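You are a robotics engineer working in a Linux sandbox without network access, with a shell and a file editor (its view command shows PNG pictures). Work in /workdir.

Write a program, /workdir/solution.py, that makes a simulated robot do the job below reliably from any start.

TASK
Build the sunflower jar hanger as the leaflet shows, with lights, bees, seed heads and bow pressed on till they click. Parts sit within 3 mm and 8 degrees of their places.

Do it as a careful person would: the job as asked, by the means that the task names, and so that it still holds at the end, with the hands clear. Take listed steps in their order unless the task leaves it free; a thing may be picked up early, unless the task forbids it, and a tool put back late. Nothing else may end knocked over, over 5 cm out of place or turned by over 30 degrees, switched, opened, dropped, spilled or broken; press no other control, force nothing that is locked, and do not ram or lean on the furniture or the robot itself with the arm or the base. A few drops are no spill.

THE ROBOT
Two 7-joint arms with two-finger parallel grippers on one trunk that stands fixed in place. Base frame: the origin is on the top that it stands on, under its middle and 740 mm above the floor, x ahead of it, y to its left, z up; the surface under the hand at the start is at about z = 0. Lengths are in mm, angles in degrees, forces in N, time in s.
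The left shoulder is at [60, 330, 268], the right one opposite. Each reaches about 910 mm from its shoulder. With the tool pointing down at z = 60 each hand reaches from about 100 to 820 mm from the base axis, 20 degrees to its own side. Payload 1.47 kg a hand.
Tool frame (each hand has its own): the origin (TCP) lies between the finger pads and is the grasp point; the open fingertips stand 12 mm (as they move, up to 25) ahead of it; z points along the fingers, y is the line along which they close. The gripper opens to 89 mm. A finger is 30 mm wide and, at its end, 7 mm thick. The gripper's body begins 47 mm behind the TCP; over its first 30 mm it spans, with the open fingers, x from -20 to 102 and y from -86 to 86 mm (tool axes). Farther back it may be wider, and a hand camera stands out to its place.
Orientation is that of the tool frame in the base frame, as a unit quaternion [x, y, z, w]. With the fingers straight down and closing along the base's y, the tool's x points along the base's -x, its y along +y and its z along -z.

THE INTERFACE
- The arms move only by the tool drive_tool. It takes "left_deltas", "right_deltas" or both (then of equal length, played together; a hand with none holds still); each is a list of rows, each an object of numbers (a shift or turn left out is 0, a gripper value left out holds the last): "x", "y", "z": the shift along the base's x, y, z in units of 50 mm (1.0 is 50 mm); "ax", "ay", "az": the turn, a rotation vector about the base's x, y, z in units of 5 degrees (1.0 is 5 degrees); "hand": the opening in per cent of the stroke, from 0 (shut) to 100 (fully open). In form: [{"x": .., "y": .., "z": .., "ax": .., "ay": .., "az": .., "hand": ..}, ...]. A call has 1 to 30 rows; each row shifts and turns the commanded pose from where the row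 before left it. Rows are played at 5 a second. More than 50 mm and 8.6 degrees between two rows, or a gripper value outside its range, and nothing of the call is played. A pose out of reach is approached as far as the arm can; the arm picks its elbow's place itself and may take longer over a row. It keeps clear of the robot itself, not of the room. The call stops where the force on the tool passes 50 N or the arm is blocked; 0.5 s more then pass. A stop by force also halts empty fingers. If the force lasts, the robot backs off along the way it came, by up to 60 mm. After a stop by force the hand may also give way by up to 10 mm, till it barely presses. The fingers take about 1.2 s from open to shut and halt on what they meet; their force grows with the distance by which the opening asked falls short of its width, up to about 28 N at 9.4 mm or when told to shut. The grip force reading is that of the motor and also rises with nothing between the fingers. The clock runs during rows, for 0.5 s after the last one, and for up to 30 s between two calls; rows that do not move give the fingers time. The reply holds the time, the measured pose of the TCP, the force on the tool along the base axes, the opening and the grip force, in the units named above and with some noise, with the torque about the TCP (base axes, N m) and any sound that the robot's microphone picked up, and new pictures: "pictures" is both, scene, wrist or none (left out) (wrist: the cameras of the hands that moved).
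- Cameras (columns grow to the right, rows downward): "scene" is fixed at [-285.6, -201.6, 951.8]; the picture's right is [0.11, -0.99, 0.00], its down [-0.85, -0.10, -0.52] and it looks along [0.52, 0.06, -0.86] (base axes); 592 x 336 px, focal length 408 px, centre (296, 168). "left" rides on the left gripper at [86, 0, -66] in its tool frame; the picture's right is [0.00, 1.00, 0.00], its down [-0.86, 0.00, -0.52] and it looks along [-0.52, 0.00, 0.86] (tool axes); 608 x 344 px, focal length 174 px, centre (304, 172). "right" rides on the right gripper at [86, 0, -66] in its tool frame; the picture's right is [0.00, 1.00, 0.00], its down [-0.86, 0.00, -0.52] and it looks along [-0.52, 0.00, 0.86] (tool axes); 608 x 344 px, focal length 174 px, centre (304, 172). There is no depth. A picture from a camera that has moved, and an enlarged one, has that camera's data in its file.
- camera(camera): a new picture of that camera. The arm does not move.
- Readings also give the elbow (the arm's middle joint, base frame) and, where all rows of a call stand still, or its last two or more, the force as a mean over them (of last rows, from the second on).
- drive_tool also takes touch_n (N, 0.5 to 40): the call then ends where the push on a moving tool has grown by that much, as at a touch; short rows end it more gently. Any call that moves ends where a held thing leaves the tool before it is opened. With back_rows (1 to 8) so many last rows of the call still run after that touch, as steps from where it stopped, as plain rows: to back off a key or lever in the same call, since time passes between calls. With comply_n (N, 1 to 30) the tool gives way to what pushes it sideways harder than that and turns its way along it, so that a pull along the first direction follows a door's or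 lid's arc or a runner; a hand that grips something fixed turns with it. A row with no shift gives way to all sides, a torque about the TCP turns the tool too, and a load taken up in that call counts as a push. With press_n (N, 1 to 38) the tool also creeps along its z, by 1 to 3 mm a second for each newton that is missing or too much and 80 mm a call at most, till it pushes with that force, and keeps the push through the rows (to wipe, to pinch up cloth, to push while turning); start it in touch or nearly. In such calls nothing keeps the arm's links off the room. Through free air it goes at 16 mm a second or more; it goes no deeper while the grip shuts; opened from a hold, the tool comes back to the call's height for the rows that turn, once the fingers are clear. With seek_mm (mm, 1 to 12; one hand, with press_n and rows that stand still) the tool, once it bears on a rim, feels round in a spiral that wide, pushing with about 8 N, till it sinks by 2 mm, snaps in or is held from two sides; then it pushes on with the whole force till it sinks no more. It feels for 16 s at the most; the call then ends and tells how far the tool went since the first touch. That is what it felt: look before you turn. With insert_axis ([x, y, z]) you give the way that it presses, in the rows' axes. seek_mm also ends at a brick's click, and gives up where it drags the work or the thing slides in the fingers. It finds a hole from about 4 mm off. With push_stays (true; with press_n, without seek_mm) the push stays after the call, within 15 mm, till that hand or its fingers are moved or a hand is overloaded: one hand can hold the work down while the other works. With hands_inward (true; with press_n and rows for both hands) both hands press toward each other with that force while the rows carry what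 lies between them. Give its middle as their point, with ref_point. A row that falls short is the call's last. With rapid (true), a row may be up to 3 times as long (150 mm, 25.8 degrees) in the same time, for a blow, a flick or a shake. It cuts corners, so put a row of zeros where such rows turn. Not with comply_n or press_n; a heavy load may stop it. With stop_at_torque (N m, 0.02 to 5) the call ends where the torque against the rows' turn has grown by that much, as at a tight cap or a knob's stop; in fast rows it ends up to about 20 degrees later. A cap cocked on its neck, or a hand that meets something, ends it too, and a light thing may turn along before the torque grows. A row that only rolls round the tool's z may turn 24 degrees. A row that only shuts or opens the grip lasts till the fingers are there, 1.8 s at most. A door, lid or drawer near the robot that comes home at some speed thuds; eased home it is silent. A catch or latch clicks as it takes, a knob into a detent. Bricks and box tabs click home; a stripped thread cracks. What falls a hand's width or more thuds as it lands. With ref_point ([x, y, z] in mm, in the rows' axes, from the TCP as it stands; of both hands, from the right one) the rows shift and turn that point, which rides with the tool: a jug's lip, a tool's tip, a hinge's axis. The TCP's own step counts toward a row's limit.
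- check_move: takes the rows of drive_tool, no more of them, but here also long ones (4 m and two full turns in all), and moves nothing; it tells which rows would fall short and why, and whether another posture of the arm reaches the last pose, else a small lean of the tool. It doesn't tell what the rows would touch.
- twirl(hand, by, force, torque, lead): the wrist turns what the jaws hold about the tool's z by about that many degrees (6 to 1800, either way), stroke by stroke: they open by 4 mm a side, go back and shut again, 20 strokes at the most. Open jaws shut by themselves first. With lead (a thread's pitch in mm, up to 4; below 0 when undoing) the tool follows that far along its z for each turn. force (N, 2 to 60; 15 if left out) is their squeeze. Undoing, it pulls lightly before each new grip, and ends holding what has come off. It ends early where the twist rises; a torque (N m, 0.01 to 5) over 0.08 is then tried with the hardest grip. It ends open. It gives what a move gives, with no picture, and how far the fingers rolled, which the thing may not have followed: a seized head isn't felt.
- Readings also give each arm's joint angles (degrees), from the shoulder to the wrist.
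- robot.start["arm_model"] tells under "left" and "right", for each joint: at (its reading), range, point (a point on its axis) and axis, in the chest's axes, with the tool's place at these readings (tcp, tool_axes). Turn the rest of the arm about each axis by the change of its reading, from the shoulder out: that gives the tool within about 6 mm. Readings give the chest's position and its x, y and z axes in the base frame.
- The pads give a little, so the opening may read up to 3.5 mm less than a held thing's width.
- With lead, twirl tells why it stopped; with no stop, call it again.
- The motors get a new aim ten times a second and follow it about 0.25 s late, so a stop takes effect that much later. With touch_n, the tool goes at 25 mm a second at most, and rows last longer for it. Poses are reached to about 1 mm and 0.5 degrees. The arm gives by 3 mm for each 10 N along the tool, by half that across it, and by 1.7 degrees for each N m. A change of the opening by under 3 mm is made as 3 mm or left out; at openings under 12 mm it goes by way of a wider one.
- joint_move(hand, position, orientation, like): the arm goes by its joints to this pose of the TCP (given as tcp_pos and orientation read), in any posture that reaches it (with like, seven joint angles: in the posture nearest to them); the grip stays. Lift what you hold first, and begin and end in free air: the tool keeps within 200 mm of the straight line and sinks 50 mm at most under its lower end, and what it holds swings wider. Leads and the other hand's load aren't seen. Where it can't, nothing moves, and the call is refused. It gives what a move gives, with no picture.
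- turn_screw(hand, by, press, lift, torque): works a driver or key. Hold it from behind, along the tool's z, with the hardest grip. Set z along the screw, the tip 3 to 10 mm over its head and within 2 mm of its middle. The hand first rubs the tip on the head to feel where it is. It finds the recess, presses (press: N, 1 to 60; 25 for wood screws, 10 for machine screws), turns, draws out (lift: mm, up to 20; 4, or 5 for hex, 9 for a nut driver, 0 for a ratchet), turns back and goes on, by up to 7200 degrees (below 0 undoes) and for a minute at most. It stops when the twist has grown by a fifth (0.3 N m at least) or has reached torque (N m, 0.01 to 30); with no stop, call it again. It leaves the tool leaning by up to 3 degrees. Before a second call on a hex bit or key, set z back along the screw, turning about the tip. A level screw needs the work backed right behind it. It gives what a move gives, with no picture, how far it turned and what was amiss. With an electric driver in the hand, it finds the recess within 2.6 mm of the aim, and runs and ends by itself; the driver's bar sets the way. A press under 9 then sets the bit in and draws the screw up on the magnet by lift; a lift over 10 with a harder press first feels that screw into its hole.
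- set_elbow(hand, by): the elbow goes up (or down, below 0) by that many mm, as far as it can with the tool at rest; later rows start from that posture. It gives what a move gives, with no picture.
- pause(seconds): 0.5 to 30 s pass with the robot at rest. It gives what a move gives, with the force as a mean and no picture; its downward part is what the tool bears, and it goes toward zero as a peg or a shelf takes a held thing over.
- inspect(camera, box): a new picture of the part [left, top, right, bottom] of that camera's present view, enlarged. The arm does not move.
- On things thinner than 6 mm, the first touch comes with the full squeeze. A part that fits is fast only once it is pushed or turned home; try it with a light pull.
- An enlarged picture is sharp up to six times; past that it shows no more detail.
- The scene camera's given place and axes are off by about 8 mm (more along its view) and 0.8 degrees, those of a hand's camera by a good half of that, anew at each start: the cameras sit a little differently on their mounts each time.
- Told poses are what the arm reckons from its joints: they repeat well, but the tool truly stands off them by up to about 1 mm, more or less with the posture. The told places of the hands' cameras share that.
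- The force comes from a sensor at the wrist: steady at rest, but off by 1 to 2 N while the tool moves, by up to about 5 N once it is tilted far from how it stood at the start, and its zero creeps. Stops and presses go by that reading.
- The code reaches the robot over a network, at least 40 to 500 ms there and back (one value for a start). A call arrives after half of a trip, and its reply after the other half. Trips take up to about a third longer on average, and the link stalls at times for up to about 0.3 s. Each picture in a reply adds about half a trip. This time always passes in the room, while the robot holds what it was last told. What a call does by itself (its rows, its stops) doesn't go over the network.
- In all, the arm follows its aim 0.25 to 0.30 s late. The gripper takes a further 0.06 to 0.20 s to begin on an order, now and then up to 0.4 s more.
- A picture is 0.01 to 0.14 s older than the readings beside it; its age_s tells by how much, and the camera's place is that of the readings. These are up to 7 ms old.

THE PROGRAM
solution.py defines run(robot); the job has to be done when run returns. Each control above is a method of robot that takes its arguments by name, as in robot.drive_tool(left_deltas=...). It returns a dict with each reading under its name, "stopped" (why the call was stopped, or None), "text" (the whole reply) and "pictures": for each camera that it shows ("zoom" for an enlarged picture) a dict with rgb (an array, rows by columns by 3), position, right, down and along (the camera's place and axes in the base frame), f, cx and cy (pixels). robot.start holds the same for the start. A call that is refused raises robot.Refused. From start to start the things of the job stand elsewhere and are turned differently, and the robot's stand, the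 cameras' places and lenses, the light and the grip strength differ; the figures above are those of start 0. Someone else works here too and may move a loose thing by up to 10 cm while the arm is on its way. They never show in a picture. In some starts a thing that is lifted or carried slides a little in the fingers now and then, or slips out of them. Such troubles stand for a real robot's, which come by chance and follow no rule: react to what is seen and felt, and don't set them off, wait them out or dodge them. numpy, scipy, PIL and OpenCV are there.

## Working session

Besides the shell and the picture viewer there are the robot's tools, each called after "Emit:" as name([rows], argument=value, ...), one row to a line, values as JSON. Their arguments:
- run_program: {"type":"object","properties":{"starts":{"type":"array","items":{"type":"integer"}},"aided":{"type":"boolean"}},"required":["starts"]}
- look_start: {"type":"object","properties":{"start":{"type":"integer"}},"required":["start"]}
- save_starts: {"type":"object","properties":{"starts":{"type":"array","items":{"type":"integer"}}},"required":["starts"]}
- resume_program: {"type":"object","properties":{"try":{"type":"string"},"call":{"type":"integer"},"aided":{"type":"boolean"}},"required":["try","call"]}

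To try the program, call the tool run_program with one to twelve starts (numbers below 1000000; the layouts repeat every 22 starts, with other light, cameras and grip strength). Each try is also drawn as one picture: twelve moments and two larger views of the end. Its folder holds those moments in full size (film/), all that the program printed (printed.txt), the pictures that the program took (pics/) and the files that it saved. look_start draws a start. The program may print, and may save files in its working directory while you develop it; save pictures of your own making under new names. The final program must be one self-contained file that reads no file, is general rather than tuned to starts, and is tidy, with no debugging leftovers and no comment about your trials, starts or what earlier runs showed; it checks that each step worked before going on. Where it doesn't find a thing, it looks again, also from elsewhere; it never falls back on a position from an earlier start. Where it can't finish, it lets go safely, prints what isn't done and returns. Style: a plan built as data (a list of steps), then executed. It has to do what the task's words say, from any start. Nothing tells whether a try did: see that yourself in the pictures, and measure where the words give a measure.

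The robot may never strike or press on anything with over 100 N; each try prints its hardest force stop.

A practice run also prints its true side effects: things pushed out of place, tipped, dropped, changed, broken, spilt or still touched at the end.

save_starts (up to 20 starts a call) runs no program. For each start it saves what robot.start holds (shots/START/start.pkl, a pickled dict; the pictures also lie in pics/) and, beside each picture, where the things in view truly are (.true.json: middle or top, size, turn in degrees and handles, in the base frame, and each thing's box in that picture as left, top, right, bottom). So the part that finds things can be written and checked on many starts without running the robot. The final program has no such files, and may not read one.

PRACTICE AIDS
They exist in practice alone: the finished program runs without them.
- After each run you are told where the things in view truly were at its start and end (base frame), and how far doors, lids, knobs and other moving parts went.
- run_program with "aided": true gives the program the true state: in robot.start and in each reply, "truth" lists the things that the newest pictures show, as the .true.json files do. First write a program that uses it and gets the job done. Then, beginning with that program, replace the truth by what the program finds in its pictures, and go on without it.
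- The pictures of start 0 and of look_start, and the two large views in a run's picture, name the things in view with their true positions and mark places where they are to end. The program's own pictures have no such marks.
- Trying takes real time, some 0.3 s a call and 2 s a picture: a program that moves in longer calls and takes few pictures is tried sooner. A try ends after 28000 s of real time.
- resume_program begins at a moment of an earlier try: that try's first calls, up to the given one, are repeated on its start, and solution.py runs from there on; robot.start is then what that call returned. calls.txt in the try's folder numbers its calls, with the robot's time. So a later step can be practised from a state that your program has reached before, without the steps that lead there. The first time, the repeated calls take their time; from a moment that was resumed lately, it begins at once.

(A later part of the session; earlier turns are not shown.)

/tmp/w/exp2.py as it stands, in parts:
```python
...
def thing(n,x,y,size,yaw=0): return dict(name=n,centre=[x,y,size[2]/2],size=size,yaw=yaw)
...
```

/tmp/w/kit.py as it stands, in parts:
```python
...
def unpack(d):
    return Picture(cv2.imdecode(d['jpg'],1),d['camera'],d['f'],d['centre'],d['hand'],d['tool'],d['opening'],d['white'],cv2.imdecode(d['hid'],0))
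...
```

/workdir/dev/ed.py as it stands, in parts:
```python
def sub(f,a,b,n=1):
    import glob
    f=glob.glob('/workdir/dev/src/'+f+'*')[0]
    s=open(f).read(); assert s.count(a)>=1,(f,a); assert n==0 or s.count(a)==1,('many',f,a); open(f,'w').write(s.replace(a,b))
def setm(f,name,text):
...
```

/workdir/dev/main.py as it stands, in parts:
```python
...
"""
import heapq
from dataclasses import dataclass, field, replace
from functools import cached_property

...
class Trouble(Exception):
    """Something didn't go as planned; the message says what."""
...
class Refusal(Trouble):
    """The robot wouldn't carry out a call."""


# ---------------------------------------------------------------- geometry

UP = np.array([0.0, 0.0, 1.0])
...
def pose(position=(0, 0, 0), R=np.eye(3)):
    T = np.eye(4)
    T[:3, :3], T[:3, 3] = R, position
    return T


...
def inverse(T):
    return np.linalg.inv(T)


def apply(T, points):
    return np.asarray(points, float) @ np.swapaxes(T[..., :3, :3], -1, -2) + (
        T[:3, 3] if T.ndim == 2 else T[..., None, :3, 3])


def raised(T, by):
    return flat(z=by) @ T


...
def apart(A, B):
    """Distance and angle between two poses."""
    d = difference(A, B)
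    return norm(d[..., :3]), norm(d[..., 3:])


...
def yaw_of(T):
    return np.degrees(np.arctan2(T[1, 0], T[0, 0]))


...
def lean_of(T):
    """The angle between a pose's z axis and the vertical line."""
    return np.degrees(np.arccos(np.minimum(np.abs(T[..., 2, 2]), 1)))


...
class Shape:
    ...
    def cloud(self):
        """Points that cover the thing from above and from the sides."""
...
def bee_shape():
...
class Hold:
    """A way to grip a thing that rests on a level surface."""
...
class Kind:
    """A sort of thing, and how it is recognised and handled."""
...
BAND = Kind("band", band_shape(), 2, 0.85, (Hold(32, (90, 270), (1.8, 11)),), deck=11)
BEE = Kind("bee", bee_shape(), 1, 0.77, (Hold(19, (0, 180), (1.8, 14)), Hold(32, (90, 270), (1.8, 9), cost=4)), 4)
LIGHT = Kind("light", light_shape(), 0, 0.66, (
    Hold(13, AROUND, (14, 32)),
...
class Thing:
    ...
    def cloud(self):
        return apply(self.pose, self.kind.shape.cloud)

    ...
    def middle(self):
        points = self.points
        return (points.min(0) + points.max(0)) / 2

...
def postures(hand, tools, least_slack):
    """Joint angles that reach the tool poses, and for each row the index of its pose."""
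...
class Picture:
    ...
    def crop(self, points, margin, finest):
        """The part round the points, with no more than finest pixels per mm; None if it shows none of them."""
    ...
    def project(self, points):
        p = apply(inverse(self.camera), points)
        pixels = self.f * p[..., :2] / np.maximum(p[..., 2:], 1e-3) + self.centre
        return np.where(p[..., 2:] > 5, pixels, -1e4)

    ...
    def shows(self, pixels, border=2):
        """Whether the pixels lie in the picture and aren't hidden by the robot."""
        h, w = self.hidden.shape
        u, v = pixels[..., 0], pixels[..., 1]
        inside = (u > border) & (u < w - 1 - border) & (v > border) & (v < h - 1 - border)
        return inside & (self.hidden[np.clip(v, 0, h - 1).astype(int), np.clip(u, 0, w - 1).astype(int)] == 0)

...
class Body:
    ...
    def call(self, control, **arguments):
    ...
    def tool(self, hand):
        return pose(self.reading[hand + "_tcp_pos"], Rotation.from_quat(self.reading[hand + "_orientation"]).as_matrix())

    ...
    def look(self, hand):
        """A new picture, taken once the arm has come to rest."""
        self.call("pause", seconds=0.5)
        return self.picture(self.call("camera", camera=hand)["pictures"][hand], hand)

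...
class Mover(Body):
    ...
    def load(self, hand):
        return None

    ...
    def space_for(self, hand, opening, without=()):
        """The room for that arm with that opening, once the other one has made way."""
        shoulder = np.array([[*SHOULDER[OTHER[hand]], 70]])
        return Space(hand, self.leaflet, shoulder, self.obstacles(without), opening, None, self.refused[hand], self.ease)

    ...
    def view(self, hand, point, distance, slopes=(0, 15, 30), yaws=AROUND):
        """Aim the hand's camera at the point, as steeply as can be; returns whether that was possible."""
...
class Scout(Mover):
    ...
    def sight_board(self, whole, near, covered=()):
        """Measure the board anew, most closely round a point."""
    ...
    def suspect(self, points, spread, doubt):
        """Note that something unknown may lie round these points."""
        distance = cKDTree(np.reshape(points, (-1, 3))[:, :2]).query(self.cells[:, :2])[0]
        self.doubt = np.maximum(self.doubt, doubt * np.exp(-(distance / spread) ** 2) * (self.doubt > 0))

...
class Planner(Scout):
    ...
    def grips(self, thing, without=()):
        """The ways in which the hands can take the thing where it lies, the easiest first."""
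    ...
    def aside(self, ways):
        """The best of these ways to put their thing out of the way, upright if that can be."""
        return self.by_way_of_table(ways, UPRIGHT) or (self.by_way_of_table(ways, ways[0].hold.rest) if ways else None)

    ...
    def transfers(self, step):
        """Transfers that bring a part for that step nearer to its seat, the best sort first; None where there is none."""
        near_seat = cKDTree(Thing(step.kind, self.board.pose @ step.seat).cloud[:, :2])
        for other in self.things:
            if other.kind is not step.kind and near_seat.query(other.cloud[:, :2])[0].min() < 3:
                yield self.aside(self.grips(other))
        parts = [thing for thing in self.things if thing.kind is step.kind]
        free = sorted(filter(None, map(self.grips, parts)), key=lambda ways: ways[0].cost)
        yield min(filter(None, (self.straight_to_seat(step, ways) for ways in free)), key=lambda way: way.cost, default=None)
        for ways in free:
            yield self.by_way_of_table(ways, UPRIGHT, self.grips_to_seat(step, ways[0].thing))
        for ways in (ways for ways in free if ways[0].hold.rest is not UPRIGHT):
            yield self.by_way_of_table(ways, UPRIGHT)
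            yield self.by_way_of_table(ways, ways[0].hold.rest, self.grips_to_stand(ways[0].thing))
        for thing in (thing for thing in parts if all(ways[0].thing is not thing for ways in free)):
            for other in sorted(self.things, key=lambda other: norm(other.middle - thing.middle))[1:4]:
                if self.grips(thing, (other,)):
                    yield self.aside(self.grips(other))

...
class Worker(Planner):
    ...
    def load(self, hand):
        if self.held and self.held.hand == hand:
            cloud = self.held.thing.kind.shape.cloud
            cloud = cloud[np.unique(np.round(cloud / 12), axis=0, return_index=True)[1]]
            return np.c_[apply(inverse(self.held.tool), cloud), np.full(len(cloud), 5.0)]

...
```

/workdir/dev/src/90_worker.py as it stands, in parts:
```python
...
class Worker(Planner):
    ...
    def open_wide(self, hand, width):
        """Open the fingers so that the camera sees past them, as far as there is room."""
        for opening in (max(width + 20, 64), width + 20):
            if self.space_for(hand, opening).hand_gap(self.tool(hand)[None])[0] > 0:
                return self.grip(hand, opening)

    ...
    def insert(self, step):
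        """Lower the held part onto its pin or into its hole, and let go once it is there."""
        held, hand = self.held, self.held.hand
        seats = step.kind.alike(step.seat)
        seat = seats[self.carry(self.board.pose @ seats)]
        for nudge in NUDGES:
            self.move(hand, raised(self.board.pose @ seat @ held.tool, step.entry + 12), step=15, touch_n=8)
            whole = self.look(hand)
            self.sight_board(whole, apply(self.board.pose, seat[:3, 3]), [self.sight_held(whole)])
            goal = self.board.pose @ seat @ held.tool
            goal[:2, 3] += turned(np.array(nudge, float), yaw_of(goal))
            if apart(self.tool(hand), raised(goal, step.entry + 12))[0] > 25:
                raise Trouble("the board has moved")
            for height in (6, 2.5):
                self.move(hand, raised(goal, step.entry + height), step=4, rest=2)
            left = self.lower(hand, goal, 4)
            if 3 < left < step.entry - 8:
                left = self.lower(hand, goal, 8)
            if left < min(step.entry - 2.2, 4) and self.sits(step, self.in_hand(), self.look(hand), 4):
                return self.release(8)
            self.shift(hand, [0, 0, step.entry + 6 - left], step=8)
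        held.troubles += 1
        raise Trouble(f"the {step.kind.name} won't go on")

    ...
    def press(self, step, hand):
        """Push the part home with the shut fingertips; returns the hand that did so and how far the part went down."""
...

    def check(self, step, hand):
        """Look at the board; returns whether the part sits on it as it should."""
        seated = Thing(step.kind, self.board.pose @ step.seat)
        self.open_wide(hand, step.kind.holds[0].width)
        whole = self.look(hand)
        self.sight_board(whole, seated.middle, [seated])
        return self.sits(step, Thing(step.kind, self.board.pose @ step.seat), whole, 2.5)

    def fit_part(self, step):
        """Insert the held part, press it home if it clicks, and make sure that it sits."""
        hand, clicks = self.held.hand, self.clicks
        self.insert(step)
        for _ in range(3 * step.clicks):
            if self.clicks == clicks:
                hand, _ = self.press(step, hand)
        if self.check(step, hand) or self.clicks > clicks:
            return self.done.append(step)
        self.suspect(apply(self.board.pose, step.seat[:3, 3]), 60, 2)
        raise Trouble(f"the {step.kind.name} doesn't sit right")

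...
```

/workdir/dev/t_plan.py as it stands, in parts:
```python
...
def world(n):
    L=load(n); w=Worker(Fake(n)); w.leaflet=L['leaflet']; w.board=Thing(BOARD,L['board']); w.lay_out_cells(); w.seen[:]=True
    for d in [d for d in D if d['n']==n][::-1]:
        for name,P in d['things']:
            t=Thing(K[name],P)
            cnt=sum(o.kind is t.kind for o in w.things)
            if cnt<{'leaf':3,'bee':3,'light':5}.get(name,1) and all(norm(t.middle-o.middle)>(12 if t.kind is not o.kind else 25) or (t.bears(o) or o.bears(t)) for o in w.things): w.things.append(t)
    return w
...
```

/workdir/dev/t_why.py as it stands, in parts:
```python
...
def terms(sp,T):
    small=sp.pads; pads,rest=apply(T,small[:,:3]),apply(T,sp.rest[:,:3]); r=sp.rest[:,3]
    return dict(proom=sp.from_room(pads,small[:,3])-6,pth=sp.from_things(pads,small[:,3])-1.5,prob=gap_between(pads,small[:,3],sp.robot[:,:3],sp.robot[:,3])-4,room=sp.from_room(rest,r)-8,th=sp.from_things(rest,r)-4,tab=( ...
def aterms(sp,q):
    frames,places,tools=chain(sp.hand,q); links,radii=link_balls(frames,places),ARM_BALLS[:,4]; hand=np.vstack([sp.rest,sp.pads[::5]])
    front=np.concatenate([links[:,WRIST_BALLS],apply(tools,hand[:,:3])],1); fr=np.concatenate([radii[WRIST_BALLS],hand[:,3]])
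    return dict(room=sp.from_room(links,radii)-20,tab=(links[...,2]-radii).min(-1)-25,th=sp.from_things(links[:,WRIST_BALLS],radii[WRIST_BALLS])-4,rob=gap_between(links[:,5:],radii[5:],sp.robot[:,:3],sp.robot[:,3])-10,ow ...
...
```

```bash
cd /workdir; cat dev/dbg.py; cat dev/ed.py; cat dev/sumr.py; cat dev/build.py
```

```text
"dev wrapper: trace.txt, ov/*.jpg overlays, pics pickles, worker states"
from kit import *
from surv import tname
import main, traceback, io
OBJ={}
for k in [BOARD,*LOOSE_KINDS]:
    OBJ['k'+k.name]=k
    for i,h in enumerate(k.holds): OBJ[f'h{i}{k.name}']=h
for s in PLAN: OBJ['s'+s.name]=s
IDS={id(v):k for k,v in OBJ.items()}
class P(pickle.Pickler):
    def persistent_id(s,o): return IDS.get(id(o))
class U(pickle.Unpickler):
    def persistent_load(s,k): return OBJ[k]
def dump(o,f): P(open(f,'wb')).dump(o)
def undump(f): return U(open(f,'rb')).load()
def r1(a,n=1): return np.round(np.asarray(a,float),n).tolist()
def instrument(robot,resume=None):
    R=Logged(robot); out=open('trace.txt','w'); os.makedirs('ov',exist_ok=True); os.makedirs('st',exist_ok=True); S=dict(w=None,fits=[],t0=time.time())
    def tr(*a): print(f"[{R.n} {S['w'].reading.get('t',0):.0f}s]",*a,file=out,flush=True)
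    def wrapm(cls,name,before=None,after=None):
        old=getattr(cls,name)
        def f(self,*a,**k):
            S['w']=self; c0=time.process_time(); ctx=before(self,*a,**k) if before else None
            try: r=old(self,*a,**k)
            except Trouble as e:
                if after and name in('sight_held','sight_board'): save(name+'_FAIL')
                raise
            if after: after(self,r,ctx,time.process_time()-c0,*a,**k)
            return r
        setattr(cls,name,f)
    oldref=main.refine
    def refine(pictures,thing,*a,**k):
        r=oldref(pictures,thing,*a,**k); S['fits'].append((pictures,thing,r)); return r
    main.refine=refine
    def save(name,best=None):
        if not S['fits']: return 0
        pics,guess,(th,q)=best or max(S['fits'],key=lambda f:f[2][1]); p=pics[-1]
        im=overlay(p,[th],1,14); 
        if max(im.shape)<400: im=overlay(p,[th],400/max(im.shape),14)
        cv2.putText(im,'%d %s q%.2f'%(R.n,th.kind.name,q),(2,14),0,0.5,(0,0,255),1); cv2.imwrite(f'ov/{R.n:04d}_{name}.jpg',im)
        dump(dict(pics=[pack(p) for p in pics],guess=guess,thing=th,q=q,truth=list(R.truth.values()),board=S['w'].board.pose,held=S['w'].held),f'st/{R.n:04d}_{name}.pkl')
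        return q
    def clear(s,*a,**k): S['fits']=[]; R.truth={}
    def truthof(th):
        c=[t for t in R.truth.values() if tname(t)==th.kind.name and 'centre' in t]
        if not c: return ''
        t=min(c,key=lambda t:norm(np.array(t['centre'])-th.middle)); return '' if norm(np.array(t['centre'])-th.middle)>40 else f"T{t['centre']} y{t['yaw']} tilt{t['tilt']} z{t['foot_top_z']}"
    def desc(th): return f'{th.kind.name}@{r1(th.middle)} y{yaw_of(th.pose):.1f} l{lean_of(th.pose):.1f}'
    W=main.Worker
    wrapm(W,'get_bearings',after=lambda s,r,c,dt:tr('bearings leaflet',r1(s.leaflet[:2,3]),r1(yaw_of(s.leaflet)),desc(s.board),truthof(s.board),'cpu%.0f'%dt))
    def b_held(s,whole): clear(s); return s.held.tool.copy()
    wrapm(W,'sight_held',b_held,lambda s,r,c,dt,whole:tr('  held q%.2f'%save('held'),'n',len(S['fits']),'moved',r1(difference(inverse(c),inverse(s.held.tool))),'w',s.opening(s.held.hand),desc(r),truthof(r)))
    def b_board(s,*a,**k): clear(s); return s.board.pose.copy()
    wrapm(W,'sight_board',b_board,lambda s,r,c,dt,whole,near,*a:tr('  board q%.2f'%save('board'),'n',len(S['fits']),'moved',r1(apply(s.board.pose@inverse(c),near)-near),r1(difference(c,s.board.pose)[3:],2)))
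    def b_stock(s,*a,**k): clear(s); S['map']=None; return list(s.things)
    oldthings=main.Map.things
    def things(self,others):
        r=oldthings(self,others); S['map']=(self,others,*r); return r
    main.Map.things=things
    def a_stock(s,r,old,dt,whole,middle,radius,*a,**k):
        if not S['map']: return tr('  stock nothing')
        m,others,th,unk=S['map']
        tr('  stock',r1(middle[:2],0),radius,'cpu%.0f'%dt,'found',[f'{t.kind.name}{r1(t.middle[:2],0)}' for t in th] if len(th)>2 else [desc(t)+' '+truthof(t) for t in th],'unk',len(unk),'known',len(s.things))
        im=np.clip(m.colours[...,::-1]*150,0,255).astype(np.uint8); im[m.seen==0]//=3; k=2 if radius<200 else 1; im=cv2.resize(im,None,fx=k,fy=k)
        for t in th:
            for a in edges(m.top,t.kind.shape,t.pose,2.5)[1]: cv2.circle(im,tuple(np.int32(((a+.5)*k-.5)*16)),8,(255,0,255),-1,cv2.LINE_AA,4)
            cv2.putText(im,t.kind.name,tuple(np.int32(m.top.project(t.middle)*k+[10,-20])),0,0.4,(255,0,0),1)
        for a in m.top.project(unk): cv2.circle(im,tuple(np.int32(a*k)),1,(0,0,255),-1)
        cv2.putText(im,'%d'%R.n,(2,14),0,0.5,(0,0,255),1); cv2.imwrite(f'ov/{R.n:04d}_stock.jpg',im)
        dump(dict(pics=[pack(m.picture)],middle=middle,radius=radius,others=others,found=th,truth=list(R.truth.values())),f'st/{R.n:04d}_stock.pkl')
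    wrapm(W,'take_stock',b_stock,a_stock)
    def a_plan(s,t,c,dt,step): tr(' plan',step.name,'cpu%.0f'%dt,*([desc(t.thing),t.hand,'c%.1f'%t.cost,'tilt%.0f'%lean_of(t.thing.pose@t.tool),'open',t.opening,'' if t.spot is None else f'-> {r1(t.spot[:2,3],0)}'] if t else ['None']))
    wrapm(W,'plan',after=a_plan)
    wrapm(W,'pick',after=lambda s,r,c,dt,t:tr('  picked w',s.opening(t.hand)))
    wrapm(W,'lower',after=lambda s,r,c,dt,hand,goal,force,*a:tr('  lower F',force,'left %.1f'%r,'off',r1(s.tool(hand)[:2,3]-goal[:2,3]),'F',r1(s.force(hand))))
    wrapm(W,'press',before=lambda s,*a:s.clicks,after=lambda s,r,c,dt,*a:tr('  PRESS',a[0].name,r,'clicks',s.clicks-c))
    def a_sits(s,ok,c,dt,step,guess,whole,within):
        q=save('sits' if s.held else 'check',S['fits'][-1]); seat=s.board.pose@step.seat; th=S['fits'][-1][2][0]
        rel=min((difference(np.eye(4),inverse(T)@th.pose) for T in step.kind.alike(seat)),key=lambda d:norm(d[3:]))
        tr('  sits' if s.held else '  CHECK',step.name,ok,'q%.2f'%q,'rel',r1(rel),desc(th),truthof(th))
    wrapm(W,'sits',clear,a_sits)
    def b_step(s,step):
        tr('STEP',step.name,'real %.0f'%(time.time()-S['t0'])); dump({k:v for k,v in s.__dict__.items() if k!='robot' and k!='reading'}|dict(reading={k:v for k,v in s.reading.items() if k not in('pictures','truth')}),f'st/{R.n:04d}_state.pkl')
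    wrapm(W,'carry_out',b_step)
    def b_rec(s,t):
        tr('TROUBLE',type(t).__name__,t); dump({k:v for k,v in s.__dict__.items() if k!='robot' and k!='reading'}|dict(reading={k:v for k,v in s.reading.items() if k not in('pictures','truth')}),f'st/{R.n:04d}_trouble.pkl')
    wrapm(W,'recover',b_rec)
    if resume:
        def gb(self): S['w']=self; st=undump(resume); self.__dict__.update(st)
        W.get_bearings=gb
    main.print=lambda *a:(tr('PRINT',*a),'Not done' in a[0] and print(a[0][:60]))
    try: main.run(R)
    except Exception: traceback.print_exc(file=sys.stdout); traceback.print_exc(file=out)
    if S['w']: tr('END real %.0f'%(time.time()-S['t0']))
def restore(f):
    st=undump(f); w=main.Worker.__new__(main.Worker); w.__dict__.update(st); return w
def sub(f,a,b,n=1):
    import glob
    f=glob.glob('/workdir/dev/src/'+f+'*')[0]
    s=open(f).read(); assert s.count(a)>=1,(f,a); assert n==0 or s.count(a)==1,('many',f,a); open(f,'w').write(s.replace(a,b))
def setm(f,name,text):
    "replace a method or function by name"
    import glob,re
    f=glob.glob('/workdir/dev/src/'+f+'*')[0]; L=open(f).read().split('\n')
    i=[k for k,l in enumerate(L) if re.match(r'\s*def '+name+r'\(',l)]; assert len(i)==1,(name,i); i=i[0]; ind=len(L[i])-len(L[i].lstrip()); j=i+1
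    while j<len(L) and (not L[j].strip() or len(L[j])-len(L[j].lstrip())>ind): j+=1
    while not L[j-1].strip(): j-=1
    L[i:j]=text.strip('\n').split('\n') if text else []; open(f,'w').write('\n'.join(L))
import sys,glob,re
for d in sorted(glob.glob(f'/workdir/runs/{sys.argv[1]}_start*')):
    L=open(d+'/trace.txt').read().split('\n'); step=''; out=[]; last=None
    for l in L:
        m=re.match(r'\[(\d+) (\d+)s\] +(.*)',l)
        if not m:
            if l.strip(): out.append(l[:100])
            continue
        t=m[3]
        if t.startswith('STEP'): step=t[5:t.index(' real')]; low=0
        if t.startswith('TROUBLE'):
            if t==last: out[-1]+='+'
            else: out.append(f'{m[1]} {step}: {t.split(" ",2)[2][:70]}')
            last=t
        if t.startswith('lower F 4'):
            low+=1
            if low==3: out.append(f'{m[1]} {step}: 3+ lowerings')
        if t.startswith('PRESS') and 'clicks 0' in t: out.append(f'{m[1]} {t}')
        if t.startswith(('CHECK','sits')) and 'False' in t: out.append(f'{m[1]} {t[:90]}')
        if t.startswith('PRINT') and (':' not in t or 'Not done' in t or 'Stopped' in t): out.append(t[6:70])
        if t.startswith('END'): out.append(f'{m[2]}s {t}')
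    print(d[14:],' | '.join(out))
import glob,sys,shutil
s='\n\n'.join(open(f).read().rstrip('\n')+'\n' for f in sorted(glob.glob('/workdir/dev/src/*.py')))
open('/workdir/dev/main.py','w').write(s)
if 'final' in sys.argv: open('/workdir/solution.py','w').write(s)
```

```bash
cd /workdir/dev; cat t_plan.py; echo ------; cat t_why.py; echo ------; cat allplan.sh; echo -----; cat kit.py; echo ----; cat surv.py; ls; ls ../shots | head -50 | tr '\n' ' '
```

```text
from surv import *
K={k.name:k for k in LOOSE_KINDS}
D=sum((pickle.load(open(f,'rb')) for f in ('/workdir/dev/d1.pkl','/workdir/dev/d2.pkl')),[])
def world(n):
    L=load(n); w=Worker(Fake(n)); w.leaflet=L['leaflet']; w.board=Thing(BOARD,L['board']); w.lay_out_cells(); w.seen[:]=True
    for d in [d for d in D if d['n']==n][::-1]:
        for name,P in d['things']:
            t=Thing(K[name],P)
            cnt=sum(o.kind is t.kind for o in w.things)
            if cnt<{'leaf':3,'bee':3,'light':5}.get(name,1) and all(norm(t.middle-o.middle)>(12 if t.kind is not o.kind else 25) or (t.bears(o) or o.bears(t)) for o in w.things): w.things.append(t)
    return w
if __name__=='__main__':
  for n in map(int,sys.argv[1:]):
    w=world(n); out=[]; t00=time.time()
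    for step in PLAN:
        for k in range(4):
            t0=time.time(); tr=w.plan(step); dt=time.time()-t0
            if tr is None:
                out.append(f'!!{step.name} NONE ({[np.round(t.middle[:2]).tolist() for t in w.things if t.kind is step.kind]}) {dt:.0f}s'); w.done.append(step); break
            w.things.remove(tr.thing); w.ease and out.append(f'EASE {step.name} c{tr.cost:.1f}')
            tilt=lean_of(tr.thing.pose@tr.tool)
            if tr.spot is None:
                if tr.cost>9 or dt>5 or tilt>20: out.append(f'{step.name} {tr.hand[0]} c{tr.cost:.1f} tilt{tilt:.0f} {dt:.0f}s')
                w.done.append(step); break
            if step.kind is not LIGHT or k>0 or dt>8 or tr.thing.kind is not LIGHT: out.append(f'{step.name}: via({tr.thing.kind.name} {tr.hand[0]} c{tr.cost:.1f} tilt{tilt:.0f} {np.round(tr.thing.middle[:2])}->{np.round(tr.spot[:2,3])} {dt:.0f}s)')
            w.things.append(Thing(tr.thing.kind,tr.spot))
        else: out.append(f'!!{step.name} LOOP'); w.done.append(step)
    print(n,'%.0fs'%(time.time()-t00),'; '.join(out),flush=True)
------
from t_plan import *
def terms(sp,T):
    small=sp.pads; pads,rest=apply(T,small[:,:3]),apply(T,sp.rest[:,:3]); r=sp.rest[:,3]
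    return dict(proom=sp.from_room(pads,small[:,3])-6,pth=sp.from_things(pads,small[:,3])-1.5,prob=gap_between(pads,small[:,3],sp.robot[:,:3],sp.robot[:,3])-4,room=sp.from_room(rest,r)-8,th=sp.from_things(rest,r)-4,tab=(rest[...,2]-r).min(-1)-6,rob=gap_between(rest,r,sp.robot[:,:3],sp.robot[:,3])-6)
def aterms(sp,q):
    frames,places,tools=chain(sp.hand,q); links,radii=link_balls(frames,places),ARM_BALLS[:,4]; hand=np.vstack([sp.rest,sp.pads[::5]])
    front=np.concatenate([links[:,WRIST_BALLS],apply(tools,hand[:,:3])],1); fr=np.concatenate([radii[WRIST_BALLS],hand[:,3]])
    return dict(room=sp.from_room(links,radii)-20,tab=(links[...,2]-radii).min(-1)-25,th=sp.from_things(links[:,WRIST_BALLS],radii[WRIST_BALLS])-4,rob=gap_between(links[:,5:],radii[5:],sp.robot[:,:3],sp.robot[:,3])-10,own=gap_between(front,fr,links[:,SHOULDER_BALLS],radii[SHOULDER_BALLS])-6,cam=gap_between(apply(tools,sp.rest[-5:,:3]),sp.rest[-5:,3],links[:,6:14],radii[6:14])-4)
def why(sp,T):
    T=T.reshape(-1,4,4); T=T[np.unique(np.round(T,1).reshape(-1,16),axis=0,return_index=True)[1]]; c=sp.reach(T)[0]
    if np.isfinite(c).any(): return f'ok {np.isfinite(c).sum()}/{len(T)} c{c.min():.1f}'
    t=terms(sp,T); k=list(t); m=np.array(list(t.values())); g=m.min(0); out=[]
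    q,i=postures(sp.hand,T,7)
    if not len(q): return 'no IK'
    a=aterms(sp,q); am=np.array(list(a.values())); tot=np.minimum(am.min(0),g[i]); seen=set()
    for j in np.argsort(-tot):
        if i[j] in seen: continue
        seen.add(i[j]); out.append(f"[y{yaw_of(T[i[j]]):.0f} t{lean_of(T[i[j]]):.0f} hand {k[m[:,i[j]].argmin()]}{g[i[j]]:.0f} arm {list(a)[am[:,j].argmin()]}{am[:,j].min():.0f}]")
        if len(out)==2: break
    return ' '.join(out)
for n in map(int,sys.argv[1:]):
    w=world(n)
    for step in PLAN:
        for k in range(4):
            tr=w.plan(step)
            if tr is None or k==3:
                print(n,step.name,'seat',apply(w.board.pose,step.seat[:3,3]).round(),'board yaw %.0f'%yaw_of(w.board.pose))
                for hand in HANDS:
                    H=step.kind.holds[0]; print('  seat',hand,why(w.space_for(hand,H.width+8),step.kind.alike(w.board.pose@step.seat)[:,None]@H.tools))
                    for t in [t for t in w.things if t.kind is step.kind][:1]:
                        H=[h for h in t.kind.holds if h.rest is t.rest][0]; print('  pick',hand,t.middle.round(),why(w.space_for(hand,H.width+7,(t,)),t.pose@H.tools))
                w.done.append(step); break
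            w.things.remove(tr.thing)
            if tr.spot is None: w.done.append(step); break
            w.things.append(Thing(tr.thing.kind,tr.spot))
------
cd /workdir/dev; export OMP_NUM_THREADS=1 OPENBLAS_NUM_THREADS=1; (python3 t_plan.py 0 1 2 3 4 5 6 7 8 9 10 > /tmp/p1.txt 2>&1 &  python3 t_plan.py 11 12 13 14 15 16 17 18 19 20 21 > /tmp/p2.txt 2>&1; wait); cat /tmp/p1.txt /tmp/p2.txt | sed -E 's/ [01]s//g; s/ +/ /g' | python3 -c "
import sys,re
for l in sys.stdin:
    p=l.strip().split('; '); h=' '.join(p[0].split(' ')[:2]); p[0]=' '.join(p[0].split(' ')[2:])
    print(h,'; '.join(x for x in p if '!!' in x or 'EASE' in x or 'rror' in x or 'via' in x and not x.startswith('light') or re.search(r'c(1\d)\.',x)))"
-----
import sys,pickle,time,glob,os; sys.path.insert(0,'/workdir/dev')
from main import *
import truthall
from mont import mont
np.set_printoptions(suppress=True,linewidth=200,precision=2)
def pack(p):
    return dict(jpg=cv2.imencode('.jpg',p.rgb,[cv2.IMWRITE_JPEG_QUALITY,96,cv2.IMWRITE_JPEG_SAMPLING_FACTOR,cv2.IMWRITE_JPEG_SAMPLING_FACTOR_444])[1],hid=cv2.imencode('.png',p.hidden)[1],camera=p.camera,f=p.f,centre=p.centre,hand=p.hand,tool=p.tool,opening=p.opening,white=p.white)
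def unpack(d):
    return Picture(cv2.imdecode(d['jpg'],1),d['camera'],d['f'],d['centre'],d['hand'],d['tool'],d['opening'],d['white'],cv2.imdecode(d['hid'],0))
def overlay(p,things,scale=1,margin=10,crop=True):
    q=p.crop(np.vstack([t.points for t in things]),margin,1e9) if crop else p
    if q is None: return np.zeros((10,10,3),np.uint8)
    im=cv2.resize(q.rgb[...,::-1],None,fx=scale,fy=scale,interpolation=cv2.INTER_CUBIC if scale>=1 else cv2.INTER_AREA)
    for t in things:
        for a in edges(q,t.kind.shape,t.pose,2.5)[1]: cv2.circle(im,tuple(np.int32(((a+0.5)*scale-0.5)*16)),10,(255,0,255),-1,cv2.LINE_AA,4)
    return im
class Fake:
    Refused=Exception
    def __init__(s,n): s.start=pickle.load(open(f'/workdir/shots/{n}/start.pkl','rb'))
class Logged:
    "wraps the robot: writes every call to log.txt"
    def __init__(s,robot): s.r=robot; s.start=robot.start; s.Refused=robot.Refused; s.f=open('log.txt','w'); s.n=0; s.truth={}
    def __getattr__(s,name):
        def f(**k):
            short={a:(np.round(b,1).tolist() if a in('position','like') else (len(b),{x:round(y,3) for x,y in b[0].items() if y}) if 'deltas' in a else b) for a,b in k.items() if a!='orientation'}
            try: r=getattr(s.r,name)(**k)
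            except s.Refused as e: print('REFUSED',name,short,e,file=s.f,flush=True); raise
            s.n+=1; h=k.get('hand') or ('left' if 'left_deltas' in k else 'right' if 'right_deltas' in k else None)
            print(s.n,r.get('t'),name,short,*([r[h+'_tcp_pos'],'q',r[h+'_joint angles'],'F',r[h+'_wrist_force'],'w',r[h+'_grip_width']] if h else []),(r.get('stopped') or '')[:70],r.get('heard',''),file=s.f,flush=True)
            if name in('camera','inspect'):
                for t in r.get('truth',[]): s.truth[(t['name'],*t.get('centre',[]))]=t
            return r
        return f
----
from kit import *
def load(n):
    return pickle.load(open(sorted(glob.glob(f'/workdir/runs/01[789]_start{n}/survey.pkl'))[-1],'rb'))
NAMES={'wooden leaf':'leaf','peg light':'light','resin bee':'bee','raffia band':'band','welcome plate':'plate','jar shaped board':'board','light holder':'rack'}
def tname(t):
    n=t['name']; return NAMES.get(n,n.replace(' petal','').replace('checked ','').replace('gingham ',''))
__pycache__
allplan.sh
ba.py
ba0.npy
base.py
boardtop.py
build.py
cal.pkl
d1.pkl
d2.pkl
dbg.py
ed.py
exp.py
exp2.py
kin.py
kit.py
lab.pkl
leaflets.pkl
lows.py
main.py
mont.py
show.py
src
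sumr.py
surv.py
t_bias.py
t_bow.py
t_cal.py
t_det.py
t_det2.py
t_det3.py
t_feat.py
t_give.py
t_hand.py
t_leaflet.py
t_paint.py
t_parts.py
t_parts2.py
t_plan.py
t_tune.py
t_why.py
truthall.py
wrapper.py
0 1 10 11 12 13 14 15 16 17 18 19 2 20 21 3 4 5 6 7 8 9 
```

```bash
cd /workdir/dev; python3 t_why.py 7; python3 - <<'E'
from t_plan import *
w=world(7)
print('leaflet',w.leaflet[:2,3],yaw_of(w.leaflet))
for t in w.things: print(t.kind.name,t.middle.round(),round(yaw_of(t.pose)))
E
```

```text
7 bee 3 seat [ 272. -337.   12.] board yaw -90
  seat left ok 7/12 c0.1
  pick left [679.  88.   7.] [y88 t0 hand room-20 arm room-18] [y88 t14 hand room-21 arm room-22]
  seat right ok 12/12 c0.9
  pick right [679.  88.   7.] [y-92 t14 hand room-33 arm room-57] [y88 t14 hand room-26 arm room-57]
leaflet [ 533.9  -196.79] 1.2542503145715682
large orange ring [ 290. -471.    6.] 23
small yellow ring [ 483. -421.    6.] 17
leaf [ 411. -424.    4.] 88
leaf [ 176. -316.    4.] 104
bow [205. 111.   8.] -125
light [108.  36.   6.] -162
light [181. -14.   6.] 140
light [488. -43.   6.] 53
rack [379. 160.   8.] 0
leaf [ 387. -552.    4.] 100
red seed head [ 279. -704.    6.] 2
brown seed head [ 339. -652.    6.] 2
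large yellow ring [ 592. -597.    6.] 4
small orange ring [ 465. -516.    6.] 20
band [504.  77.   6.] 92
plate [511. 279.   4.] -107
bee [679.  88.   7.] -92
bee [319. 292.   7.] -59
light [515. 277.  15.] 72
light [450. 164.   6.] 21
bee [503. 131.   7.] -2
```

View /workdir/shots/7/pics/000_scene.png

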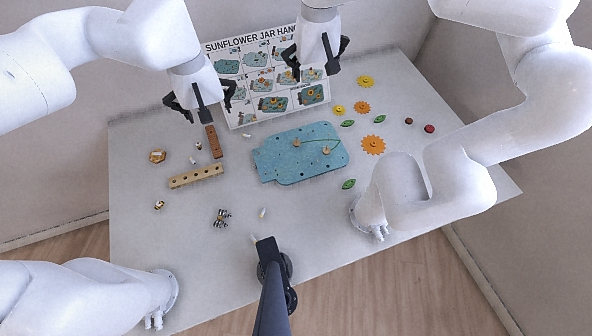

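```bash
cd /workdir/dev; sed -i 's/^for n in map(int,sys.argv\[1:\]):/for n in map(int,sys.argv[1:] if __name__=="__main__" else []):/' t_why.py; python3 - <<'E'
from t_why import *
w=world(7)
t=[t for t in w.things if t.kind is BEE and t.middle[0]>600][0]
H=BEE.holds[1]
for hand in HANDS:
    sp=w.space_for(hand,H.width+7,(t,))
    T=t.pose@H.tools
    tt=terms(sp,T)
    q,i=postures(hand,T,7); a=aterms(sp,q); am=np.array(list(a.values()))
    for k in range(len(T)):
        s=i==k
        j=am.min(0)[s].argmax() if s.any() else None
        print(hand,'yaw %.0f lean %.0f'%(yaw_of(T[k]),lean_of(T[k])),T[k][:3,2].round(2),{a:round(b[k]) for a,b in tt.items() if b[k]<10}, None if j is None else {n:round(v[s][j]) for n,v in a.items() if v[s][j]<10})
L=load(7); print(L.keys(), len(L.get('pics',[])))
E
```

```text
left yaw 178 lean 0 [-0. -0. -1.] {'room': -13} {'room': -18}
left yaw -2 lean 0 [-0. -0. -1.] {'room': -69} {'room': -18}
left yaw 178 lean 14 [ 0.24 -0.01 -0.97] {'room': -13} {'room': 5}
left yaw -2 lean 14 [-0.24  0.01 -0.97] {'room': -87} None
left yaw 178 lean 14 [-0.24  0.01 -0.97] {'room': -39} None
left yaw -2 lean 14 [ 0.24 -0.01 -0.97] {'room': -46} {'room': 5}
left yaw 178 lean 27 [ 0.45 -0.01 -0.89] {'room': -12} {}
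left yaw -2 lean 27 [-0.45  0.01 -0.89] {'room': -98} None
left yaw 178 lean 28 [-0.47  0.01 -0.88] {'room': -75} None
left yaw -2 lean 28 [ 0.47 -0.01 -0.88] {'room': -18} {}
left yaw 178 lean 42 [-0.67  0.02 -0.74] {'room': -112} None
left yaw -2 lean 42 [ 0.67 -0.02 -0.74] {'room': -11} {}
right yaw 178 lean 0 [-0. -0. -1.] {'room': -13} None
right yaw -2 lean 0 [-0. -0. -1.] {'room': -69} None
right yaw 178 lean 14 [ 0.24 -0.01 -0.97] {'room': -13} {'room': 5}
right yaw -2 lean 14 [-0.24  0.01 -0.97] {'room': -87} None
right yaw 178 lean 14 [-0.24  0.01 -0.97] {'room': -39} None
right yaw -2 lean 14 [ 0.24 -0.01 -0.97] {'room': -46} {'room': 5}
right yaw 178 lean 27 [ 0.45 -0.01 -0.89] {'room': -12} {}
right yaw -2 lean 27 [-0.45  0.01 -0.89] {'room': -98} None
right yaw 178 lean 28 [-0.47  0.01 -0.88] {'room': -75} None
right yaw -2 lean 28 [ 0.47 -0.01 -0.88] {'room': -18} {}
right yaw 178 lean 42 [-0.67  0.02 -0.74] {'room': -112} None
right yaw -2 lean 42 [ 0.67 -0.02 -0.74] {'room': -11} {}
dict_keys(['views', 'leaflet', 'board', 'mount']) 0
```

```bash
cd /workdir/dev; python3 - <<'E'
from t_why import *
ims=[]
for n in (7,0,3,4,9,12):
  L=load(n)
  pt=apply(L['leaflet'],[130,214,60])
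  best=[]
  for v in L['views']:
    d=v if 'jpg' in v else v.get('pic') or v.get('whole') or list(v.values())[0]
    try: p=unpack(d)
    except Exception as e: print(type(v),v.keys() if hasattr(v,'keys') else len(v)); break
    cam=apply(inverse(L['leaflet']),p.camera[:3,3])
    for side in (1,-1):
        pt=apply(L['leaflet'],[110,214*side,40])
        if p.shows(p.project(pt[None]))[0]: best.append((cam[1]*side-0.3*abs(cam[0]),p,pt,cam))
  if best:
    s,p,pt,cam=max(best,key=lambda b:b[0]); print(n,cam.round())
    q=p.crop(pt[None],260,1e9); ims.append(cv2.resize(q.rgb[...,::-1],None,fx=450/q.rgb.shape[0],fy=450/q.rgb.shape[0]))
print(open('mont.py').read())
H=450; W=max(i.shape[1] for i in ims); ims=[cv2.copyMakeBorder(i[:H],0,H-min(H,i.shape[0]),0,W-i.shape[1],0) for i in ims][:6]
while len(ims)<6: ims.append(ims[0]*0)
cv2.imwrite('../v/behind.png',np.vstack([np.hstack(ims[:3]),np.hstack(ims[3:])]))
E
```

```text
7 [ -19. -444.  374.]
0 [ -20. -321.  377.]
3 [-229. -470.  367.]
4 [-18. 397. 371.]
9 [   7. -439.  374.]
12 [ -49. -435.  382.]
import sys,cv2,numpy as np
def mont(ims,cols,scale=1):
    h=max(i.shape[0] for i in ims); w=max(i.shape[1] for i in ims)
    rows=(len(ims)+cols-1)//cols
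    M=np.zeros((rows*h,cols*w,3),np.uint8)
    for k,i in enumerate(ims):
        M[k//cols*h:k//cols*h+i.shape[0],k%cols*w:k%cols*w+i.shape[1]]=i
    if scale!=1: M=cv2.resize(M,None,fx=scale,fy=scale,interpolation=cv2.INTER_CUBIC if scale>1 else cv2.INTER_AREA)
    return M
if __name__=='__main__':
    out,cols,scale=sys.argv[1],int(sys.argv[2]),float(sys.argv[3])
    ims=[]
    for f in sys.argv[4:]:
        i=cv2.imread(f); cv2.putText(i,f[-34:],(3,12),0,0.4,(0,0,255),1); ims.append(i)
    cv2.imwrite(out,mont(ims,cols,scale))
```

View /workdir/v/behind.png

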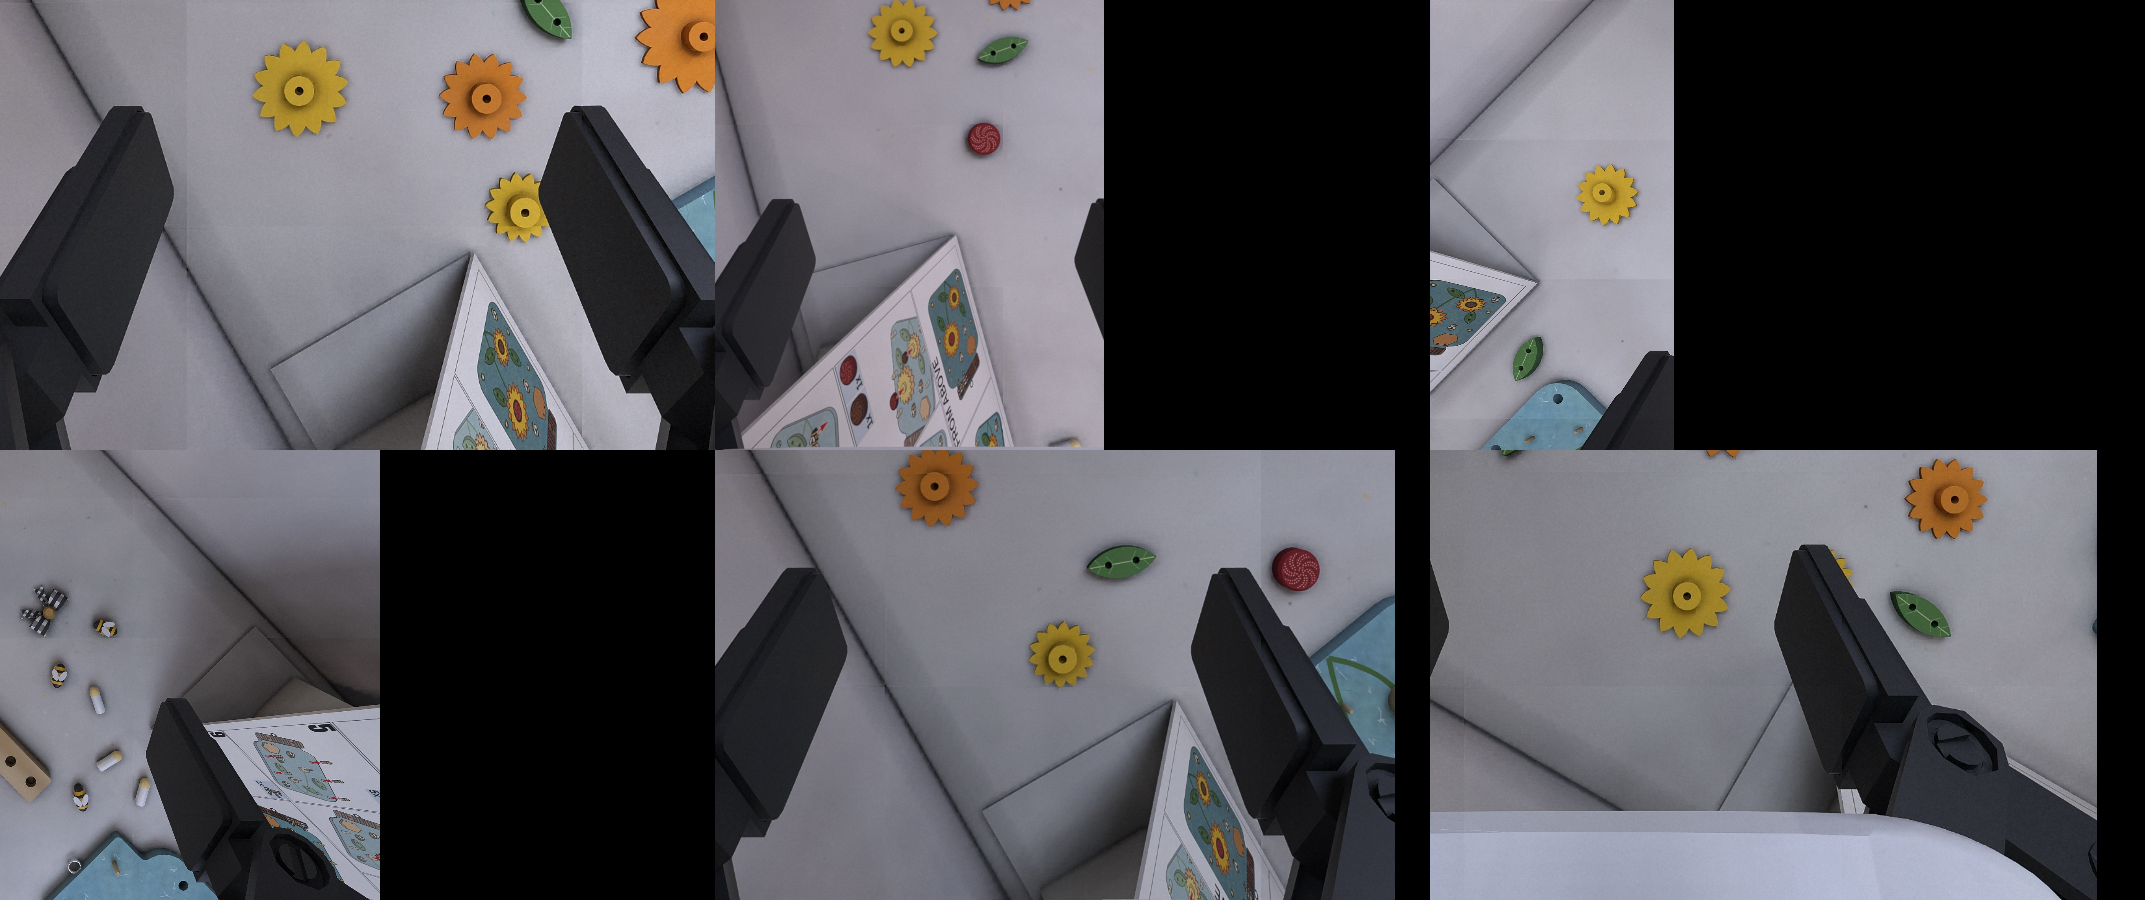

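```bash
cd /workdir/dev; python3 - <<'E'
from ed import *
sub('10','''BEE = Kind("bee", bee_shape(), 1, 0.77, (Hold(19, (0, 180), (1.8, 14)), Hold(32, (90, 270), (1.8, 9), cost=4)), 4)''',
'''BEE = Kind("bee", bee_shape(), 1, 0.77, (
    Hold(19, (0, 180), (1.8, 14)), Hold(31, (65, 90, 115, 245, 270, 295), (1.8, 12), cost=4)), 4)''')
sub('00','import heapq\n','import heapq\nfrom contextlib import suppress\n')
sub('00','''    """The robot wouldn't carry out a call."""
''','''    """The robot wouldn't carry out a call."""


MISHAPS = (Trouble, ValueError, cv2.error)  # a picture that shows nothing useful may break a calculation, too
''')
sub('80','''        for other in self.things:
            if other.kind is not step.kind and near_seat.query(other.cloud[:, :2])[0].min() < 3:
                yield self.aside(self.grips(other))
        parts = [thing for thing in self.things if thing.kind is step.kind]
''','''        in_the_way = [thing for thing in self.things if near_seat.query(thing.cloud[:, :2])[0].min() < 3]
        for other in in_the_way:
            if other.kind is not step.kind:
                yield self.aside(self.grips(other))
        parts = ([thing for thing in in_the_way if thing.kind is step.kind]
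                 or [thing for thing in self.things if thing.kind is step.kind])
''')
sub('90','''            if apart(self.tool(hand), raised(goal, step.entry + 12))[0] > 25:
                raise Trouble("the board has moved")
''','''            if np.any(np.greater(apart(self.tool(hand), raised(goal, step.entry + 12)), (25, 10))):
                raise Trouble(f"the {step.kind.name} or the board has shifted")
''')
setm('90','check','''
    def check(self, step, hand):
        """Look at the board, from other sides if need be; returns whether the part sits on it as it should."""
        self.open_wide(hand, step.kind.holds[0].width)
        for turn in (0, 120, 120):
            seated = Thing(step.kind, self.board.pose @ step.seat)
            yaws = yaw_of(self.tool(hand)) + 180 + turn + np.array([-60, -30, 0, 30, 60])
            if turn and not self.view(hand, seated.middle, 190, (15, 30, 45), yaws):
                continue
            whole = self.look(hand)
            self.sight_board(whole, seated.middle, [seated])
            if self.sits(step, Thing(step.kind, self.board.pose @ step.seat), whole, 2.5):
                return True
        return False
''')
setm('90','fit_part','''
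    def secure(self, step, hand):
        """Press the inserted part home if it clicks, and make sure that it sits."""
        for _ in range(3 * step.clicks):
            if self.clicks == self.inserted_at:
                hand = self.press(step, hand)
        sits = self.check(step, hand) or self.clicks > self.inserted_at
        self.inserted = None
        if not sits:
            self.suspect(apply(self.board.pose, step.seat[:3, 3]), 60, 2)
            raise Trouble(f"the {step.kind.name} doesn't sit right")
        self.done.append(step)
''')
E
grep -n "def press" -A28 src/90_worker.py | head -5
```

```text
154:    def press(self, step, hand):
155-        """Push the part home with the shut fingertips; returns the hand that did so and how far the part went down."""
156-        top = apply(self.board.pose @ step.seat, [0, 0, step.kind.shape.height])
157-        tools = np.array([pose(top + fingertip(0) * UP, downward(yaw_of(self.tool(hand)) + 180 + yaw)) for yaw in AROUND])
158-        options = [(cost + 2 * (arm != hand), arm, tool, q) for arm in HANDS
```

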